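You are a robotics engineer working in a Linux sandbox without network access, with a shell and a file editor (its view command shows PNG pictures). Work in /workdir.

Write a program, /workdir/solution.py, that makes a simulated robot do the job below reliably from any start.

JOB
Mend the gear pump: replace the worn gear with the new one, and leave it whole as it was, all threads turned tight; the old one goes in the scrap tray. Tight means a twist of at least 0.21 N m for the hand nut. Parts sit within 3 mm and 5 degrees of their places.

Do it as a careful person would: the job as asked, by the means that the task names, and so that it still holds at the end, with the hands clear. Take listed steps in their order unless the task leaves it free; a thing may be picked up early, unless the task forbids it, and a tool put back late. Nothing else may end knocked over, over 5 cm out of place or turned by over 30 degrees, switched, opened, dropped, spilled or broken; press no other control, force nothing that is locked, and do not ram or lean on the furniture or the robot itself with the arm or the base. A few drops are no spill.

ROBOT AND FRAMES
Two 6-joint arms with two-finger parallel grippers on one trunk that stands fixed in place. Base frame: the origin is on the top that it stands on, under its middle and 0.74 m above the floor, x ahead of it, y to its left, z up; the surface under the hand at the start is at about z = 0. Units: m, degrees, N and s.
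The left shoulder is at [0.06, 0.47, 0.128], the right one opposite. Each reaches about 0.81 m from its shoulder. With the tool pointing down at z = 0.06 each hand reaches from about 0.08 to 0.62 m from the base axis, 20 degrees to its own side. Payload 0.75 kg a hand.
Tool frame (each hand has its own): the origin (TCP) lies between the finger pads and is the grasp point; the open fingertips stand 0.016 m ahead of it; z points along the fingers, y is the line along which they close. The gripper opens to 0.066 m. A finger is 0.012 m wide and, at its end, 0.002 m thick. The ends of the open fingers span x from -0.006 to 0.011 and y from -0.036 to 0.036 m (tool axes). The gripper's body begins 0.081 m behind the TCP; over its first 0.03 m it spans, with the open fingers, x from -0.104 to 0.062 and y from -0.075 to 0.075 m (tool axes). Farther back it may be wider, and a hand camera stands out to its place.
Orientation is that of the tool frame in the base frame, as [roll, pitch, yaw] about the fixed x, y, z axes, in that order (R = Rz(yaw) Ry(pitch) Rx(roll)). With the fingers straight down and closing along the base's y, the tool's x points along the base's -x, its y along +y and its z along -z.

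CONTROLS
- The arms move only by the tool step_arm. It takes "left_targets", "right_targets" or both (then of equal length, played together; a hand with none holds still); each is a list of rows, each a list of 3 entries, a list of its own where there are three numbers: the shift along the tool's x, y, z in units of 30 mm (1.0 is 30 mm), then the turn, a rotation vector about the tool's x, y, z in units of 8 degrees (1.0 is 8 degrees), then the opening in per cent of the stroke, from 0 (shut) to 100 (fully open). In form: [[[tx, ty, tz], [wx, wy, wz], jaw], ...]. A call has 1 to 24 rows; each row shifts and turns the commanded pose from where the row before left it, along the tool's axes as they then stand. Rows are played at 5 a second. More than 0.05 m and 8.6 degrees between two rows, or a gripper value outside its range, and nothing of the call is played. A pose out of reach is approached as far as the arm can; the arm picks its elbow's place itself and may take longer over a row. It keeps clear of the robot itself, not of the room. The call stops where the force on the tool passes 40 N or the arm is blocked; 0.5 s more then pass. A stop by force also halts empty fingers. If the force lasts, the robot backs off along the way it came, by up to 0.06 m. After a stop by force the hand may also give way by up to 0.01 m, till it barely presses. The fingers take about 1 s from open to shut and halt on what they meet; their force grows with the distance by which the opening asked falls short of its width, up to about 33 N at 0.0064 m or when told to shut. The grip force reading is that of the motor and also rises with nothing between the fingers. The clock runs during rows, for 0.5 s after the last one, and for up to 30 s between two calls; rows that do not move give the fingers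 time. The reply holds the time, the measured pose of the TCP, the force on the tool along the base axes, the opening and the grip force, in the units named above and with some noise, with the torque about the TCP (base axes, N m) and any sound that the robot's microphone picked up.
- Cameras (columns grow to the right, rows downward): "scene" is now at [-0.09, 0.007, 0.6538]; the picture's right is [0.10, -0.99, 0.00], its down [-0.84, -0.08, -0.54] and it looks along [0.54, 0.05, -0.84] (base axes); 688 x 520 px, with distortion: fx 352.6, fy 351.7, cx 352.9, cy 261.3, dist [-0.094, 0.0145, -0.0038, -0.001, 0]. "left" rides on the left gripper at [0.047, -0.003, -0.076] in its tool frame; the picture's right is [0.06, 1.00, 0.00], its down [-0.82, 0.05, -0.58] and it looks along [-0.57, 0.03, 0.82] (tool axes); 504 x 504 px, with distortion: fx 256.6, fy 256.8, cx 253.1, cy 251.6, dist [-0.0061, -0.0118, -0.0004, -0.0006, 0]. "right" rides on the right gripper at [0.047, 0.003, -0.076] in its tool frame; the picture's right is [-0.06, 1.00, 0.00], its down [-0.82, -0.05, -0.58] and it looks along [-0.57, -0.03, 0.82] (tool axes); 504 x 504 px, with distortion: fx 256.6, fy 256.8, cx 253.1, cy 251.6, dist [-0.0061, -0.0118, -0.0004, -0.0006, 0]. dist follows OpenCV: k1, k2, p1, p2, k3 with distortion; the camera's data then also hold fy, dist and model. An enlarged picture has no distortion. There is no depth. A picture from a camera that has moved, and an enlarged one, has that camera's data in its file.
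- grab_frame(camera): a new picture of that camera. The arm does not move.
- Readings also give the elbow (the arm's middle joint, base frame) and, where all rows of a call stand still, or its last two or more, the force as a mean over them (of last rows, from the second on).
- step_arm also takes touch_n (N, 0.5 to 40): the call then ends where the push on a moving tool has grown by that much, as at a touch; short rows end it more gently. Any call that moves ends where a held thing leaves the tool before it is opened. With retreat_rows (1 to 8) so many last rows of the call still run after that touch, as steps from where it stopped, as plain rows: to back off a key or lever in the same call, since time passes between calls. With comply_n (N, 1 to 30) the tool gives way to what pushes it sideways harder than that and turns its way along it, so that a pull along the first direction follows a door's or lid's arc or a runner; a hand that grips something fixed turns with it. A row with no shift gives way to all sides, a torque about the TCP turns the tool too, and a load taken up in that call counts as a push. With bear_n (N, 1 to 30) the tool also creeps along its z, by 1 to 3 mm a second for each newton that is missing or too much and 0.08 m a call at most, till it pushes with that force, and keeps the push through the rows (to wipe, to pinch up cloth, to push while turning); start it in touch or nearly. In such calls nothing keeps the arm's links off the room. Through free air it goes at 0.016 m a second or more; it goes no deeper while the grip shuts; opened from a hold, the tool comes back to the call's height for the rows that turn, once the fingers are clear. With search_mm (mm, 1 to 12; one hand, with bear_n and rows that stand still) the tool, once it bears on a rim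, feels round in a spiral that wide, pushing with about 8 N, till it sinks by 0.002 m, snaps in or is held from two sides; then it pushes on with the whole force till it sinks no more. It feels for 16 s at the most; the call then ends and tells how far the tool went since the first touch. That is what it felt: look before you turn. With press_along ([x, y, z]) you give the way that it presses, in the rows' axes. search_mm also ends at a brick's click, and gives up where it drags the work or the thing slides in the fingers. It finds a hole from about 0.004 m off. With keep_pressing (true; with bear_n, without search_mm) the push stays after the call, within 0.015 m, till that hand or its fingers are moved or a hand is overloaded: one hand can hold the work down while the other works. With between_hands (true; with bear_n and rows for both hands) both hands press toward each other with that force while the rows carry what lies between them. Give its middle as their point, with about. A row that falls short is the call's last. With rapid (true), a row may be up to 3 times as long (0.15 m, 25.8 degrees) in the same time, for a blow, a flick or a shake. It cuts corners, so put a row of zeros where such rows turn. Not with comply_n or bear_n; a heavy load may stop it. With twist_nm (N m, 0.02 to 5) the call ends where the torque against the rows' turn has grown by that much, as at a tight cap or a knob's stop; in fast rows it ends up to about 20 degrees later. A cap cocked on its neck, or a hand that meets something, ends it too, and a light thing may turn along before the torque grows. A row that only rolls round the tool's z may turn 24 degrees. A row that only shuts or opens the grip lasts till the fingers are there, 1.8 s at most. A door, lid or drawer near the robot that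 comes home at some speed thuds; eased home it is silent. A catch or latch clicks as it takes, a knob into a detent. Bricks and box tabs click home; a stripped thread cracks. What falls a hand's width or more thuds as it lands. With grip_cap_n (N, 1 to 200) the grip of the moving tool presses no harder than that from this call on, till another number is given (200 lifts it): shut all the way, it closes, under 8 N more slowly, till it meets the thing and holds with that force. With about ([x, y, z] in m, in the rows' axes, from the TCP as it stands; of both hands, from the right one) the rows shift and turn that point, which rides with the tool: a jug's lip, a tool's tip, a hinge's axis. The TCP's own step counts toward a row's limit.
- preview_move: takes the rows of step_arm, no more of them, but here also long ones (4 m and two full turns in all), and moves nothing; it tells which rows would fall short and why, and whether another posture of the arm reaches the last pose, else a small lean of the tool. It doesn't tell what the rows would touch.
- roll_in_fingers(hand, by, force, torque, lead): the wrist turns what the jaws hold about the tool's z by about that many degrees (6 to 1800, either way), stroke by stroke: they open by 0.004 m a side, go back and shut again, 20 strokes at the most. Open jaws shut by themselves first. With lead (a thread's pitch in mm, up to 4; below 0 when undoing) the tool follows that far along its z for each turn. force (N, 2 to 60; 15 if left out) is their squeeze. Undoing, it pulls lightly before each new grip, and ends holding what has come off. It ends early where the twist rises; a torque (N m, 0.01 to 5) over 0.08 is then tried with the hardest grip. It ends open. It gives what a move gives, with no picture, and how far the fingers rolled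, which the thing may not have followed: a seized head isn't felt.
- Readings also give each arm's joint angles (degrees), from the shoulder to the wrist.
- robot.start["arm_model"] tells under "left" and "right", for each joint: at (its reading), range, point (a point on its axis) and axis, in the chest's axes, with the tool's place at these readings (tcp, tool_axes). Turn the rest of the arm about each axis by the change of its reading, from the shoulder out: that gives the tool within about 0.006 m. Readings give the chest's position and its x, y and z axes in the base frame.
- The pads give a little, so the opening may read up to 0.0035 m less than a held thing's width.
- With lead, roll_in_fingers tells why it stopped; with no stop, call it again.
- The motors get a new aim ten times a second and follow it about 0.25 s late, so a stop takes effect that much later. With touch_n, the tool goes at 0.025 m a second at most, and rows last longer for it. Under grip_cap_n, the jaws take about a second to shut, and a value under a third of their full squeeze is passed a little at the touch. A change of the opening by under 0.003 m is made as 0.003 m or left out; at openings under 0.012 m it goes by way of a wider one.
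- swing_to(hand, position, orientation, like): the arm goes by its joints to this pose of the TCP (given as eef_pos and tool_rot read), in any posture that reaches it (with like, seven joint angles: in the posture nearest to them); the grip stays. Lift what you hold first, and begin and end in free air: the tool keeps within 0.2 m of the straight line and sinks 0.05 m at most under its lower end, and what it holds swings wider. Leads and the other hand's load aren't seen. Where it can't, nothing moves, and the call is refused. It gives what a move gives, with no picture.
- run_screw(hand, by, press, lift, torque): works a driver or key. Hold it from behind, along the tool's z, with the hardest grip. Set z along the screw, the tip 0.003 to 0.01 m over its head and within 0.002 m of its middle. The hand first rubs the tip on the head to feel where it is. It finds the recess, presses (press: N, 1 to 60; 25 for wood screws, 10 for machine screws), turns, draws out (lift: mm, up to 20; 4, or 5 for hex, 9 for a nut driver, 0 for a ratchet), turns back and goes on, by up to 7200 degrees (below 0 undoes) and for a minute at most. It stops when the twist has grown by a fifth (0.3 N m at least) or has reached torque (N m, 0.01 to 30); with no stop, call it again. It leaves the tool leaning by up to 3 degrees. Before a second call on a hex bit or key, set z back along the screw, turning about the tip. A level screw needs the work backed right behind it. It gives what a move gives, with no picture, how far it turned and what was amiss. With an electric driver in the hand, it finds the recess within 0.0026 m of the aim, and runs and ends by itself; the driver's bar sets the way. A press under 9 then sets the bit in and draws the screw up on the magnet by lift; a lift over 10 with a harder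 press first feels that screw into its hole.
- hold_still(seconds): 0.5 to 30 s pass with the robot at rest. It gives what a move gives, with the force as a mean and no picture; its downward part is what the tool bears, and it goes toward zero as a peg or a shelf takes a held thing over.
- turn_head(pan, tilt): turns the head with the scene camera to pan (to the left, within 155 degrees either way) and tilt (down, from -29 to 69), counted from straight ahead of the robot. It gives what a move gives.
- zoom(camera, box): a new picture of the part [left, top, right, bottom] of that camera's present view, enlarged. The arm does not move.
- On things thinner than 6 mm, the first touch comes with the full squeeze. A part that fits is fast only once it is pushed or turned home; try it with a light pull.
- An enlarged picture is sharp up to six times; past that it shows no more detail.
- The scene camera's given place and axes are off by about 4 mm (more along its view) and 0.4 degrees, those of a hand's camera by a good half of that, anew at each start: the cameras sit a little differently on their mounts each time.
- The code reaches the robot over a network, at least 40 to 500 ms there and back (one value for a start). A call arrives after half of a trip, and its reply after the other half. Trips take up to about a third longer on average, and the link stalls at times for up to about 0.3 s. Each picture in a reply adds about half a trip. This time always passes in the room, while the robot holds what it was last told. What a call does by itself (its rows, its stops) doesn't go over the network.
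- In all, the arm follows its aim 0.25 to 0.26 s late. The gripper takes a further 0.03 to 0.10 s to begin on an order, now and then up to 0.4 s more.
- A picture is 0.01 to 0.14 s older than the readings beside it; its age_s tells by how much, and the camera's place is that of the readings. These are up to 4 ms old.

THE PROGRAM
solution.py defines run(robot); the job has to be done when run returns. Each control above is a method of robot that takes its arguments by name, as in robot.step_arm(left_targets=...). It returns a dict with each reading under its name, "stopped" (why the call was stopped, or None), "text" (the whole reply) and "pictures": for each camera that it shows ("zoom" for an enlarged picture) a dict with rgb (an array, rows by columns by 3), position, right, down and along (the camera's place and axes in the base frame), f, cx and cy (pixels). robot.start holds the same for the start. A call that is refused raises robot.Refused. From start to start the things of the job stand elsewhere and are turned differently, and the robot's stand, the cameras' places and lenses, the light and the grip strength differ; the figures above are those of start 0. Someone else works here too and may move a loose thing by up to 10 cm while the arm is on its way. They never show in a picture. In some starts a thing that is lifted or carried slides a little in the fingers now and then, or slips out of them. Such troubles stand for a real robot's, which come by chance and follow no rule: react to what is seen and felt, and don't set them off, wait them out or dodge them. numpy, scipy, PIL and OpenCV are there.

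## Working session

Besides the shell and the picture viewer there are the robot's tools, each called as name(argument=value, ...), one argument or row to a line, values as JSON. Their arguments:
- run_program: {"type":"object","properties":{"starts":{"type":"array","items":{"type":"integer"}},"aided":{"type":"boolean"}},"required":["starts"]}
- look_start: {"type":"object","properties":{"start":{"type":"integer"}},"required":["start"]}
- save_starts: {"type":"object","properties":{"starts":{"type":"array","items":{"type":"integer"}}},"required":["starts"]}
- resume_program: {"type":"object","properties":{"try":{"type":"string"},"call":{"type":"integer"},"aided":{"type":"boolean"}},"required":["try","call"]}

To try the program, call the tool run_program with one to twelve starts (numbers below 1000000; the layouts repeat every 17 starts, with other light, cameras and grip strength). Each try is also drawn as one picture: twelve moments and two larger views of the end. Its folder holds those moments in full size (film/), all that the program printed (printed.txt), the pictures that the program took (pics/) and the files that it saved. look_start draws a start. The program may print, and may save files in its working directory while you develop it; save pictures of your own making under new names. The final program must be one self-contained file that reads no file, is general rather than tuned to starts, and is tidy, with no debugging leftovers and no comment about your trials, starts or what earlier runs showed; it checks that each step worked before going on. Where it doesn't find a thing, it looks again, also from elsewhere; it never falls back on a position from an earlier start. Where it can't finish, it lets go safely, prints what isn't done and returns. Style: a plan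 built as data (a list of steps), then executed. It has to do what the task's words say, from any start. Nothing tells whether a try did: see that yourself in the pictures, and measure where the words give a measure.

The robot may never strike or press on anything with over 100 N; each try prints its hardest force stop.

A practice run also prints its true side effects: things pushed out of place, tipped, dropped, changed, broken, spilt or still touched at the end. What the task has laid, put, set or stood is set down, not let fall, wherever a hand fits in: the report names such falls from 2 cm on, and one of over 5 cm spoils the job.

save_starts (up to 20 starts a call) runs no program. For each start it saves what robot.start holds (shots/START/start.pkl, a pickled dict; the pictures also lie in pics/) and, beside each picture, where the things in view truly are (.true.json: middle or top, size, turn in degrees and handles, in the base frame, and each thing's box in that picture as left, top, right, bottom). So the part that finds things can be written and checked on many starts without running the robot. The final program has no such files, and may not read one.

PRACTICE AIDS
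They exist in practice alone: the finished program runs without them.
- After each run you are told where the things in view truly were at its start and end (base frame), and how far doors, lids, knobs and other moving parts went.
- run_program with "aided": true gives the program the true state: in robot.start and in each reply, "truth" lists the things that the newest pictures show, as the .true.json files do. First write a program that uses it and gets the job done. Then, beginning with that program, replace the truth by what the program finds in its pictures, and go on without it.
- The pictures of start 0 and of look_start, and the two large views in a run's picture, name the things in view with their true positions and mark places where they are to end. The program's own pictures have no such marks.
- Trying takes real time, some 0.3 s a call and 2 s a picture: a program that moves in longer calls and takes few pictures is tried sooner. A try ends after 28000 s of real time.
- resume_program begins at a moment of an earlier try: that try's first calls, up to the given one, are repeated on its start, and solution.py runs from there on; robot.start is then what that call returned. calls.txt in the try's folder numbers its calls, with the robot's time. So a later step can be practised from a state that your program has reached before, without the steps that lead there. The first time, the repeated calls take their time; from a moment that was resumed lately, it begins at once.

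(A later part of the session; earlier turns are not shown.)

```bash
cd /workdir && wc -l src/*.py && cat mk
```

```text
   75 src/10_geom.py
  164 src/20_solids.py
   66 src/25_parts.py
  264 src/30_view.py
  230 src/40_arm.py
   74 src/50_eye.py
  140 src/55_things.py
  430 src/60_bench.py
  289 src/70_fitter.py
   50 src/90_plan.py
 1782 total
#!/bin/bash
# mk [job] : build solution.py (with a job: wrapped for development)
cd /workdir
if [ -z "$1" ]; then cat src/*.py > solution.py; else cat src/*.py work/dev.py work/$1.py > solution.py; fi
python3 -m py_compile solution.py && wc -l solution.py
```

```bash
cd /workdir && cat src/55_things.py src/60_bench.py
```

```text
# ----------------------------------------------------------------------------
# The loose things
# ----------------------------------------------------------------------------

PITCH = 1.25 * MM
THREAD = 8 * MM  # how far a nut rises until it is off its thread
TRAY_FLOOR = 4 * MM
FALLEN = 25 * DEG  # a nut or gear that leans more has fallen over
YAWS = np.arange(0, 360, 15) * DEG


@dataclass(eq=False)
class Thing:
    shape: list
    colour: Colour
    size: float              # of its patch of colour
    period: float            # the turn after which it looks the same; 0 if it is round
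    hold: tuple              # how far behind its middle the TCP goes, and how high the fingertips
    width: float = 0.0       # between the fingers
    weight: float = 0.0
    entry: float = 0.0       # how far over its home it first meets the pump
    rests: tuple = (0,)      # the tilts, in degrees, at which it can be let go
    home: np.ndarray = None  # in the pump's frame
    pose: np.ndarray = None  # as last known, in the base frame
    fallen: bool = False     # when it was last found; it is then taken across its body
    shunned: list = field(default_factory=list)  # the tool's poses from which it could not be seen or reached

    @property
    def height(self):
        return max(solid.top for solid in self.shape)

    @property
    def middle(self):
        """The height of the middle of its body."""
        return (self.shape[0].bottom + self.shape[0].top) / 2

    @property
    def centre(self):
        return apply(self.pose, [0, 0, self.middle])

    @property
    def is_plate(self):
        return self.period == np.pi and self.home is not None

    @property
    def topples(self):
        return len(self.rests) > 1

    @property
    def jaw(self):
        """The opening with which to reach round it."""
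        if self.fallen:
            return 2 * self.shape[0].corner + 13 * MM
        return STROKE if self.is_plate else self.width + (14 if self.period else 7) * MM

    def jaw_at(self, tool):
        """The same for this pose of the tool, which matters once it has fallen."""
        if not self.fallen:
            return self.jaw
        corners = corners_of(self.shape, inv(tool) @ self.pose)
        return min(2 * np.abs(corners[corners[:, 2] < TIP + 2 * MM, 1]).max(initial=0) + 13 * MM, STROKE)

    def resting(self, place, azimuth=0.0, tilt=0.0, spin=0.0):
        """Its pose on a floor at this place, with its top leaning toward azimuth."""
        pose = turn(z=azimuth) @ turn(y=tilt) @ turn(z=spin) @ shift(z=-self.middle)
        return shift(*place) @ shift(z=-corners_of(self.shape, pose)[:, 2].min()) @ pose

    def restings(self, place):
        """The ways in which it may have come to lie at this place, but for which end is which."""
        tilts = np.arange(0, 91 if self.topples else 31 if self.is_plate else 1, 15) * DEG
        return [self.resting(place, azimuth, tilt) for tilt in tilts for azimuth in np.arange(0, 360, 10) * DEG]

    def askew(self, seat):
        """The ways in which it may have jammed on falling back toward this seat."""
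        middle = seat @ shift(z=self.middle + self.entry / 2)
        return [middle @ turn(*np.multiply((np.cos(way), np.sin(way)), ring * 12 * DEG)) @ shift(z=-self.middle)
                for ring in range(1, 5 if self.topples else 3) for way in np.arange(0, 360, 60 / ring) * DEG]

    def turned(self, pose):
        """This pose at all turns that look different."""
        return [pose @ turn(z=yaw - self.period / 2) for yaw in np.arange(0, self.period or DEG, 4.5 * DEG)]

    def facing(self, pose, yaw):
        """Of the poses that look just like this one, that which is turned nearest to yaw."""
        off = wrap(yaw - yaw_of(pose))
        return pose @ turn(z=np.round(off / self.period) * self.period if self.period else off)

    def grasp(self, pose, yaw):
        """The tool's pose on this thing as it stands so, with the camera's side toward about yaw."""
        if self.is_plate:
            yaw = yaw_of(self.facing(pose, yaw))
        return downward(apply(pose, [0, 0, self.hold[1]]), yaw) @ shift(x=-self.hold[0], z=-TIP)

    def grasps_from_above(self, pose):
        return [self.grasp(pose, yaw) for yaw in YAWS]

    def grasps(self):
        """The tool's poses on it. If it has fallen, some lean the same way, so as to turn it up."""
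        if not self.fallen:
            return self.grasps_from_above(self.pose)
        tilt, floor = tilt_of(self.pose), corners_of(self.shape, self.pose)[:, 2].min()
        leans = [(yaw, lean * min(tilt / 90, DEG)) for yaw, most in [(0, 50), (np.pi, 40)]
                 for lean in range(10, most + 1, 10)]
        point = self.centre if tilt > 60 * DEG else apply(self.pose, [0, 0, self.hold[1] + 7 * MM])
        tools = []
        for azimuth in YAWS if tilt > 165 * DEG else [np.arctan2(self.pose[1, 2], self.pose[0, 2])]:
            for yaw, lean in leans + [(yaw, 0) for yaw in YAWS]:
                tool = level(point, azimuth) @ turn(y=lean) @ downward((0, 0, TIP - 7 * MM), yaw) @ shift(x=-4 * MM)
                tips = apply(tool, finger_points(self.jaw))[:, 2].min()
                tools.append(shift(z=max(floor + 3 * MM - tips, 0)) @ tool)
        return tools

    def footprint(self):
        """Points under it and under the open fingers round it, in its own frame."""
        if self.fallen:
            return np.vstack([lifted(cylinder(size, (0, 0)).rim[0][::4], 0) for size in (20, 40, 60)])
        rim = lifted(self.shape[0].rim[0][::4], 0)
        fingers = [(x, side * (self.jaw / 2 + 9 * MM), 0) for x in (-8 * MM, 8 * MM) for side in (1, -1)]
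        return np.vstack([rim, rim * [1, 0, 1], fingers])


def loose_things():
    def nut(x):
        return Thing(NUT, BLACK, 0.029, 0, (0, 9 * MM), 28.4 * MM, 0.4, STUD_TOP - 0.075,
                     rests=(0, 18, 90, 106), home=shift(x * MM, 0, 0.075))

    def plate(shape, colour, width, weight, z):
        return Thing(shape, colour, 0.06, np.pi, (3.5 * MM, 2 * MM), width * MM, weight, STUD_TOP - z, home=shift(z=z))

    def gear(colour):
        return Thing(GEAR, colour, 0.036, 36 * DEG, (3.5 * MM, 35.5 * MM), 12 * MM, 1.2, 25 * MM, rests=(0, 50, 90))

    return {'left nut': nut(STUDS[0]), 'right nut': nut(STUDS[1]),
            'cover': plate(COVER, STEEL, 53.8, 4.3, 0.066),
            'bearing plate': plate(BEARING_PLATE, BRONZE, 50.8, 4.5, 0.056),
            'wear plate': plate(WEAR_PLATE, WHITE, 47.9, 0.6, 0.048),
            'drive gear': gear(STEEL), 'worn gear': gear(BROWN), 'new gear': gear(BRASS),
            'tray': Thing(TRAY, RED, 0.11, np.pi, (0, 40 * MM), 12 * MM)}


# ----------------------------------------------------------------------------
# The bench: what is known of the things, and the ways to look for them
# ----------------------------------------------------------------------------

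EASY_YAW = 75 * DEG  # here the gripper's long back points away from the leaflet
OPEN_AIR = np.array([0.23, 0.27])  # here the hand can turn all round without meeting the robot
LEAFLET_LEAN = 0.3


class Bench:
    def __init__(self, robot, arm):
        self.robot, self.arm = robot, arm
        self.eye = HandCamera(robot, arm)
        self.scene = View(robot.start['pictures']['scene'])
        self.things = loose_things()
        self.pump = None
        self.leaflet_gap = None  # over the area: how far it is to the foot of the leaflet
        self.bare = None  # over the area: where there was nothing but the mat at the last overview
        self.held = None
        self.grip = None  # the held thing's pose in the tool's frame

    def solids(self, *but):
        """The shape and pose of all that is known."""
        if self.held:
            self.held.pose = self.arm.pose @ self.grip
        known = [(thing.shape, thing.pose) for thing in self.things.values() if thing not in but]
        return [(shape, pose) for shape, pose in known + [(PUMP, self.pump)] * (PUMP not in but) if pose is not None]

    def alike(self, thing):
        """The other known things of its colour."""
        return [other for other in self.things.values()
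                if other.colour is thing.colour and other is not thing and other.pose is not None]

    def hiding(self, view, but):
        return [(shape, inv(view.pose) @ pose) for shape, pose in self.solids(but)]

    def relief(self, but):
        """How high the floor is over the area: the mat, or the top of what a thing can lie on."""
        heights = np.zeros(AREA.shape[:2])
        for shape, pose in self.solids(but, self.held, *(thing for thing in self.things.values() if thing.topples)):
            for solid in shape:
                corners = corners_of([solid], pose)
                top = TRAY_FLOOR if shape is TRAY else corners[:, 2].max()
                heights = np.maximum(heights, top * covered(corners))
        return heights

    def room_for(self, tool, jaw, but):
        """How far the hand, coming down, stays from all that is known, and its body from all that may be there."""
        robot = [(ROBOT_POST, np.eye(4)), (ARM_FOOT, shift(*self.arm.pivots[0, :2]))]
        body = apply(tool, HAND_BODY)
        hand = np.vstack([body] + [apply(shift(z=z * MM) @ tool, finger_points(jaw)) for z in (0, 12, 24, 36)])
        leaflet = value_at(self.leaflet_gap, hand) + LEAFLET_LEAN * hand[:, 2] - 10 * MM
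        below = body[:, 2] - np.where(value_at(self.bare, body), 10 * MM, 35 * MM)
        return min(clearance(hand, self.solids(but, self.held) + robot), leaflet.min(), below.min())

    def grips(self, thing):
        return self.arm.holding if thing.fallen else abs(self.arm.opening - thing.width) < 3.5 * MM

    def in_pump(self, thing):
        """Whether the thing is on its studs or in its pocket, or right over them."""
        return (thing.home is not None and thing.pose is not None
                and norm((self.pump @ thing.home - thing.pose)[:2, 3]) < 6 * MM)

    def raised(self, thing):
        return (thing.pose - self.pump @ thing.home)[2, 3]

    def is_seated(self, thing):
        """Whether the thing rests in its place; a nut, on its thread."""
        return (self.in_pump(thing) and tilt_of(thing.pose) < 4 * DEG
                and self.raised(thing) < (THREAD + 3.5 * MM if thing.shape is NUT else 1.5 * MM))

    def is_aside(self, thing):
        under = corners_of(thing.shape, thing.pose) * [1, 1, 0]
        return clearance(under, [(PUMP[:1], self.pump)]) > 0

    def is_in_tray(self, thing):
        tray = self.things['tray']
        return tray.pose is not None and (np.abs(apply(inv(tray.pose), thing.centre)[:2]) < tray.shape[0].core).all()

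    def travel(self, tool):
        """Takes the tool there, with what it holds higher than the pump, and round any cramped place."""
        arm, here = self.arm, self.arm.pose
        spin = arm.angles[5] - arm.aim(tool)[1][5]
        if norm((tool - here)[:2, 3]) < 12 * MM and abs(spin) < 20 * DEG:
            return arm.travel(tool, 0)
        lowest = apply(here, [0, 0, TIP])[2]
        if self.held:
            lowest = min(lowest, corners_of(self.held.shape, here @ self.grip)[:, 2].min())
        height = STUD_TOP + 18 * MM + here[2, 3] - lowest
        start, end = (shift(z=max(height - pose[2, 3], 0)) @ pose for pose in (here, tool))
        way = [pose for part in np.linspace(0.1, 0.9, 9)
               for pose in (start @ turn(z=spin * part), shift(*(start - end)[:3, 3] * part) @ end)]
        if min(self.room_for(pose, arm.opening, None) for pose in way) < 5 * MM:
            swing = arm.bearing(OPEN_AIR) - arm.bearing(here[:2, 3])
            arm.travel(downward((*OPEN_AIR, start[2, 3]), yaw_of(here) + swing), height)
        arm.travel(tool, height)

    def yaw_at_pump(self, thing):
        """Where the camera's side goes: outward at a nut, to see past the cover, and inward at a gear."""
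        return yaw_of(self.pump) + np.pi * (thing.home[0, 3] * (1 if thing.shape is GEAR else -1) > 0)

    def best_grasp(self, thing, tools):
        """The best of these poses of the tool on a thing, by room for the hand and ease for the wrist."""
        yaw = self.yaw_at_pump(thing) if self.in_pump(thing) else EASY_YAW

        def cost(tool):
            room = min(self.room_for(tool, thing.jaw_at(tool), thing), 10 * MM) / MM
            axis = thing.pose[:3, 2] @ tool[:3, :3] if thing.fallen else [0, 0, -1]
            askew = np.arccos(np.clip(-axis[2], -1, 1)) / (5 * DEG) + 10 * abs(axis[1])
            failures = sum((np.abs(to_twist(inv(tool) @ other)) < 3 * [0.03] + 3 * [35 * DEG]).all()
                           for other in thing.shunned)
            return (wrap(yaw_of(tool) - yaw) / (90 * DEG)) ** 2 + askew + 12 * failures - 3 * room

        for tool in sorted(tools, key=cost):
            if self.arm.reaches(tool):
                return tool
        raise Trouble('a thing is out of reach')

    # Pictures of the whole area

    def face_the_work(self):
        way = np.r_[AREA.mean((0, 1)), 0] - self.scene.pose[:3, 3]
        self.robot.turn_head(pan=np.arctan2(way[1], way[0]) / DEG, tilt=np.arctan2(-way[2], norm(way[:2])) / DEG)
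        self.scene = View(self.robot.grab_frame(camera='scene')['pictures']['scene'])
        self.scene.mat = mat_tint(self.scene)
        paper = ndimage.binary_closing(PAPER.likeness(tints_over(self.scene, 0)) > 0.4, iterations=2)
        labels = ndimage.label(paper)[0]
        sheet = labels == np.bincount(labels[paper], minlength=2)[1:].argmax() + 1
        sheet = covered(AREA[sheet]) if sheet.sum() > 1200 else AREA[..., 0] > AREA[..., 0].max() - CELL
        self.leaflet_gap = ndimage.distance_transform_edt(~sheet) * CELL - depth_in(sheet)

    def look_down(self, at):
        """The scene camera's picture, enlarged on these points."""
        box = box_around(self.scene, at, 0, 1 / 6)
        return View(self.robot.zoom(camera='scene', box=box)['pictures']['zoom'], self.scene.mat)

    def overview(self):
        """A picture of the whole area. A place is bare if the mat shows at it and through the air above it."""
        view = self.look_down(lifted(AREA[15:-45:20, 30:-20:20].reshape(-1, 2), 0))
        self.bare = np.all([ndimage.median_filter(MAT.likeness(tints_over(view, z * MM)), 3) > 0.25
                            for z in (0, 14, 28)], 0)
        return view

    def lookouts(self, near):
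        """Pictures of the area from one place after another."""
        yield self.overview()
        for aside in [(0, 0), (0.07, 0.1), (0.07, -0.1), (-0.1, -0.1), (0, 0.18)]:
            tool = downward((*near + aside, 0.22), np.pi / 2)
            if self.arm.reaches(tool) and value_at(self.leaflet_gap, tool[None, :3, 3])[0] > 0.06:
                self.travel(tool)
                view = self.eye.look()
                view.mat = mat_tint(view)
                yield view
                yield self.overview()

    def spots_on(self, bare, thing):
        """The bare places and turns that have room for a thing and the fingers, nearest to the pump first."""
< truncated lines 300-305 >
        behind, across = places[:, 0] > self.pump[0, 3] + 0.03, places[:, 1] < 0.05
        distance = norm(places - self.pump[:2, 3]) + 3 * np.maximum(0.15 - inland, 0) + 0.1 * behind + 0.3 * across
        options = []
        for yaw in yaws * DEG:
            least = value_at(room, places[:, None] + apply(turn(z=yaw), thing.footprint())[:, :2]).min(1)
            cost = distance - 15 * np.minimum(least, 20 * MM) + 0.02 * abs(yaw - np.pi / 2)
            options += [(cost[n], *places[n], yaw) for n in np.flatnonzero(least > 5 * MM)]
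        return [((x, y, 0), yaw) for _, x, y, yaw in sorted(options)]

    def spot_for(self, bare, thing, grip):
        """The best pose on a bare place that the hand can give a thing with this grip, as upright as may be."""
        back = -inv(grip)[:2, 2]
        spin = np.pi - np.arctan2(back[1], back[0]) if thing.fallen else 0
        spots = self.spots_on(bare, thing)
        for tilt in np.array(thing.rests if thing.fallen else [0]) * DEG:
            for place, yaw in spots:
                pose = thing.resting(place, yaw, tilt, spin)
                tool = pose @ inv(grip)
                if apply(tool, HAND_BODY)[:, 2].min() < 18 * MM:
                    break
                if self.room_for(tool, thing.jaw + 8 * MM, thing) > 8 * MM and self.arm.reaches(tool):
                    return pose

    def free_spot(self):
        """A pose on the mat for the held thing, which leaves room for the plates that are still to come off."""
        self.overview()
        bare = self.bare.copy()
        for shape, pose in self.solids(self.held):
            bare &= ~covered(corners_of(shape, pose))
        plates = [thing for thing in self.things.values() if thing.is_plate and self.in_pump(thing)]
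        spare = bare.copy()
        for plate in [] if self.held.is_plate else plates:
            spot = self.spot_for(spare, plate, inv(plate.grasp(np.eye(4), 0)))
            if spot is not None:
                spare &= ~covered(apply(spot, plate.footprint()))
        for places in (spare, bare):
            spot = self.spot_for(places, self.held, self.grip)
            if spot is not None:
                return spot
        raise Trouble('there is no free place on the mat')

    # The pump

    def whole_pump(self):
        stack = [Prism(113.5, 53.5, 10, (66, 75)), Prism(113.5, 48, 10, (48, 66), shows=''),
                 Prism(42, 22, 3, (75, 87), shows='')]
        return PUMP + stack + [cylinder(28.6, (75, 92.3), (x, 0)) for x in STUDS]

    def pump_in(self, view):
        """The closed pump's pose, going by its two nuts; None if this picture does not show it."""
        shape, fits = self.whole_pump(), []
        nuts = [place for place, _ in patches(view, BLACK, 0.029, 0.087)[:20]]
        for one, other in combinations(nuts, 2):
            way = (one - other) * np.sign(one[1] - other[1] or 1)
            if abs(norm(way) - (STUDS[0] - STUDS[1]) * MM) < 9 * MM:
                guess = level((*(one + other) / 2, 0), np.arctan2(way[1], way[0]))
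                fits.append(find_shape(view, shape, [guess @ turn(z=k * DEG) for k in (0, -3, 3)], 8 * MM,
                                       spread(8, 0.1, 0.3, 4), reaches=(3, 2, 1.5, 1.5)))
        best = max(fits, key=lambda fit: fit.support * (fit.count > 100), default=None)
        if best and best.support > 0.7 and best.count > 100:
            pose = view.pose @ best.pose
            return level((*pose[:2, 3], 0), yaw_of(pose))

    def first_bearings(self):
        """Looks at the closed pump from above. Tells whether it was there."""
        view = self.eye.look()
        self.eye.mat = mat_tint(view)
        guesses = [self.pump @ turn(z=k * DEG) for k in range(-9, 10, 3)]
        fit = find_shape(view, self.whole_pump(), guesses, 0.04, spread(20, 20, 5, 5),
                         reaches=(8, 8, 5, 5, 3, 2, 1.5))
        if fit.support > 0.8:
            self.eye.adopt(view, self.pump, fit)
        return fit.support > 0.8

    def take_bearings(self):
        """Corrects the arm's readings by a picture of the pump, if enough of it shows."""
        view = self.eye.look(corners_of(PUMP, self.pump))
        doubt, others = self.eye.doubt(self.pump), self.hiding(view, PUMP)
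        fit = fit_edges(view, PUMP, inv(view.pose) @ self.pump, doubt, others)
        if fit.support < 0.75:
            fit = find_shape(view, PUMP, [self.pump], 10 * MM, 4 * doubt, others)
        if fit.support > 0.75 and fit.count > 12:
            self.eye.adopt(view, self.pump, fit)

    # Single things

    def surroundings(self, thing, poses, slack):
        """Points round a thing that is within slack of one of these poses."""
        corners = np.vstack([corners_of(thing.shape, pose)[::4] for pose in poses])
        return np.vstack([corners + [x, y, 0] for x in (slack, -slack) for y in (slack, -slack)])

    def tints_on(self, view, thing, pose):
        """The colours that a picture has where the face of this thing's body would be."""
        body = thing.shape[0]
        face = lifted(body.rim[0] * 0.62, thing.middle + (body.top - thing.middle) * pose[2, 2])
        tints = view.tints(view.pixels_of(apply(pose, face))[None])[0]
        return tints[np.isfinite(tints[:, 0])]

    def accept(self, view, thing, fit, by_shape=1.0):
        """Notes the thing's pose if this fit shows it, and not its twin. Over by_shape, any colour will do."""
        pose = view.pose @ fit.pose
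        tints = self.tints_on(view, thing, pose)
        coloured = len(tints) > 5 and np.percentile(thing.colour.likeness(tints), 70) > 0.3
        twins = [other for shape, other in self.solids(thing) if shape is thing.shape]
        found = (fit.support > (0.68 if coloured else by_shape) and fit.count > 25
                 and all(norm((twin - pose)[:3, 3]) > 15 * MM for twin in twins))
        if found:
            thing.pose = thing.facing(pose, yaw_of(thing.pose)) if thing.is_plate and thing.pose is not None else pose
        return found

    def recognise(self, thing, guesses, slack, doubt):
        """Looks for the thing within slack of these poses, through the hand's camera."""
        view = self.eye.look(self.surroundings(thing, guesses, slack))
        fit = find_shape(view, thing.shape, guesses, slack, doubt, self.hiding(view, thing), glare=0.7)
        return self.accept(view, thing, fit, by_shape=0.68 if thing.fallen else 0.85)

    def outlines_at(self, view, thing, place):
        """The likeliest ways, going by its colour, in which the thing lies at about this place."""
        rough = next(best_outlines(view, thing.shape, thing.colour, thing.restings(place)[::2], thing.size * 0.6))
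        place = *apply(rough, [0, 0, thing.middle])[:2], place[2]
        return islice(best_outlines(view, thing.shape, thing.colour, thing.restings(place), thing.size * 0.3), 30)

    def identify(self, view, thing, guesses):
        """Looks in a picture for the thing, lying roughly in one of these ways."""
        others, (body, *ends), fits = self.hiding(view, thing), thing.shape, []
        for guess in guesses:
            fits.append(find_shape(view, thing.shape, thing.turned(guess), 5 * MM, spread(6, 6, 6, 8), others,
                                   glare=0.7, reaches=(8, 8, 5, 5, 3, 2, 1.5)))
            if fits[-1].support > 0.75:
                break
        fit = max(fits, key=lambda fit: fit.support)

        def ends_shown(pose):
            return fit_edges(view, ends, pose, spread(0.3, 0.3, 0.3, 0.3), others + [([body], pose)],
                             reaches=(2, 1.5)).evidence

        if thing.topples:
            flipped = fit.pose @ shift(z=thing.middle) @ turn(x=np.pi) @ shift(z=-thing.middle)
            fit = fit_edges(view, thing.shape, max(fit.pose, flipped, key=ends_shown), spread(1, 1, 2, 2), others,
                            glare=0.7, reaches=(3, 2, 1.5))
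        return self.accept(view, thing, fit)

    def seen_in_pump(self, thing):
        """Measures how far a thing stands over its home; the hand is above it."""
        self.take_bearings()
        home = self.pump @ thing.home
        for heights in ([np.clip(self.raised(thing), 0, thing.entry)], np.arange(0, thing.entry + 3 * MM, 3 * MM)):
            guesses = [shift(z=z) @ home for z in heights]
            if thing.shape is GEAR:
                guesses = [pose for guess in guesses for pose in thing.turned(guess)]
            if self.recognise(thing, guesses, 2 * MM, spread(0.5, 3, 1.5, 3)):
                return True
        return False

    def seen_near(self, thing, guesses, slack):
        return self.recognise(thing, guesses, slack, spread(slack / MM, 4, 3 if thing.fallen else 1.5, 5))

    def seen_again(self, thing):
        return self.in_pump(thing) and self.seen_in_pump(thing) or self.seen_near(thing, [thing.pose], 8 * MM)

    def hover_over(self, thing, pose):
        """Takes the hand to where its camera has a good view of a thing that stands so. Gives the grasp below."""
        if not self.held:
            self.arm.jaw = thing.jaw
        rise = thing.height - thing.hold[1] + (0.11 if self.held or thing.shape is TRAY else 0.04)
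        tool = self.best_grasp(thing, thing.grasps_from_above(pose))
        self.travel(max((shift(z=rise + more) @ tool for more in np.arange(10) * 10 * MM),
                        key=lambda tool: min(self.room_for(tool, STROKE, thing), 10 * MM)))
        return tool

    def unexplained(self, view, thing, near):
        """The places, each on its floor, of the patches in a picture that may be the thing; the likeliest first."""
        eye, relief, found = view.pose[:3, 3], self.relief(thing), []
        height = thing.shape[0].top * 0.7
        floors = np.arange(STUD_TOP, 0, -2 * MM)
        alike = [(other.shape, other.pose) for other in self.alike(thing)]
        for place, strength in patches(view, thing.colour, thing.size, height):
            ray = eye + np.outer((floors + height - eye[2]) / (height - eye[2]), np.r_[place, height] - eye)
            landed = value_at(relief, ray) > floors - 2 * MM
            for point in ray[landed & ~np.r_[False, landed[:-1]]]:
                if clearance(point[None], alike) > 3 * MM:
                    found.append((strength / (1 + (norm(point[:2] - near) / 0.15) ** 2), *point[:2]))
        places = np.array(sorted(found, reverse=True)).reshape(-1, 3)[:, 1:]
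        places = places[(value_at(self.leaflet_gap, places) > 10 * MM) & (norm(places - near) < 0.32)]
        return [place for place in np.column_stack([places, value_at(relief, places)])
                if self.arm.reaches(downward(place + [0, 0, 0.06], EASY_YAW))]

    def take_stock(self):
        """Notes the pump's parts, and where the scene camera shows what else the hand must keep clear of."""
        for thing in self.things.values():
            thing.pose = None if thing.home is None else self.pump @ thing.home
        for thing in self.things['tray'], self.things['new gear']:
            for place in self.unexplained(self.overview(), thing, self.pump[:2, 3])[:4]:
                view = self.look_down(self.surroundings(thing, thing.turned(thing.resting(place)), 20 * MM))
                if self.identify(view, thing, self.outlines_at(view, thing, place)):
                    break

    def revisit(self, thing):
        """Looks for the thing where it was last seen, or under where it was last held."""
        if self.in_pump(thing):
            self.hover_over(thing, self.pump @ thing.home @ shift(z=min(self.raised(thing), thing.entry)))
            return self.seen_in_pump(thing)
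        place = *thing.centre[:2], value_at(self.relief(thing), thing.centre[None])[0]
        upright = thing.resting(place, yaw_of(thing.pose))
        if thing.topples and tilt_of(thing.pose) > FALLEN:
            return self.inspect(thing, np.array(place))
        self.hover_over(thing, upright)
        return self.seen_near(thing, thing.turned(upright), 10 * MM + thing.size / 5)

    def inspect(self, thing, place):
        """Looks from above for the thing at about this place, however it lies."""
        if thing.home is not None and norm(place[:2] - (self.pump @ thing.home)[:2, 3]) < 25 * MM:
            before, thing.pose = thing.pose, self.pump @ thing.home
            if self.revisit(thing):
                return True
            view = self.eye.look(self.surroundings(thing, [thing.pose @ shift(z=thing.entry / 2)], 10 * MM))
            if self.identify(view, thing, thing.askew(thing.pose)):
                return True
            thing.pose = before
        upright = thing.resting(place, yaw_of(self.pump))
        tool = self.hover_over(thing, upright)
        view = self.eye.look(self.surroundings(thing, thing.turned(upright), 25 * MM))
        found = any(self.identify(view, thing, self.outlines_at(view, thing, spot))
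                    for spot in self.unexplained(view, thing, place[:2])[:2] + [place])
        thing.shunned += [] if found else [tool]
        return found

    def search(self, thing):
        near, tried = (self.pump if thing.pose is None else thing.pose)[:2, 3], []
        for view in self.lookouts(near):
            for place in self.unexplained(view, thing, near)[:2]:
                if all(norm(place - earlier) > 10 * MM for earlier in tried):
                    tried.append(place)
                    if self.inspect(thing, place):
                        return True
        return False

    def locate(self, thing):
        """Ends with the hand over the thing and its pose freshly measured."""
        if not (thing.pose is not None and self.revisit(thing) or self.search(thing)):
            for twin in self.alike(thing):
                twin.pose = twin.pose if self.in_pump(twin) else None
            raise Trouble('a part is nowhere to be seen')
        thing.fallen = thing.topples and tilt_of(thing.pose) > FALLEN

    def measure_grip(self):
        """Measures how the held thing sits in the fingers. Tells whether it could."""
        thing = self.held
        if not self.arm.holding:
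            raise Trouble('the fingers hold nothing')
        tool, pivot = self.arm.pose, shift(z=TIP - 4 * MM)
        slides = [tool @ pivot @ turn(y=pitch * DEG) @ shift(z=z * MM) @ inv(pivot) @ self.grip
                  for pitch in range(-28, 29, 7) for z in (-3, 0, 3, 6)]
        tries = [([tool @ self.grip], 3 * MM, spread(1.5, 1, 2 if thing.period else 0.2, 3)),
                 (slides, 10 * MM, spread(6, 2, 4, 3))]
        if thing.fallen:
            tries[0] = (thing.turned(tool @ self.grip), 5 * MM, spread(4, 4, 4, 5))
        found = self.grips(thing) and any(self.recognise(thing, *each) for each in tries)
        if found:
            self.grip = inv(self.arm.pose) @ thing.pose
        return found

    def check_grip(self):
        if not self.measure_grip():
            raise Trouble('the held part is not where it should be')
```

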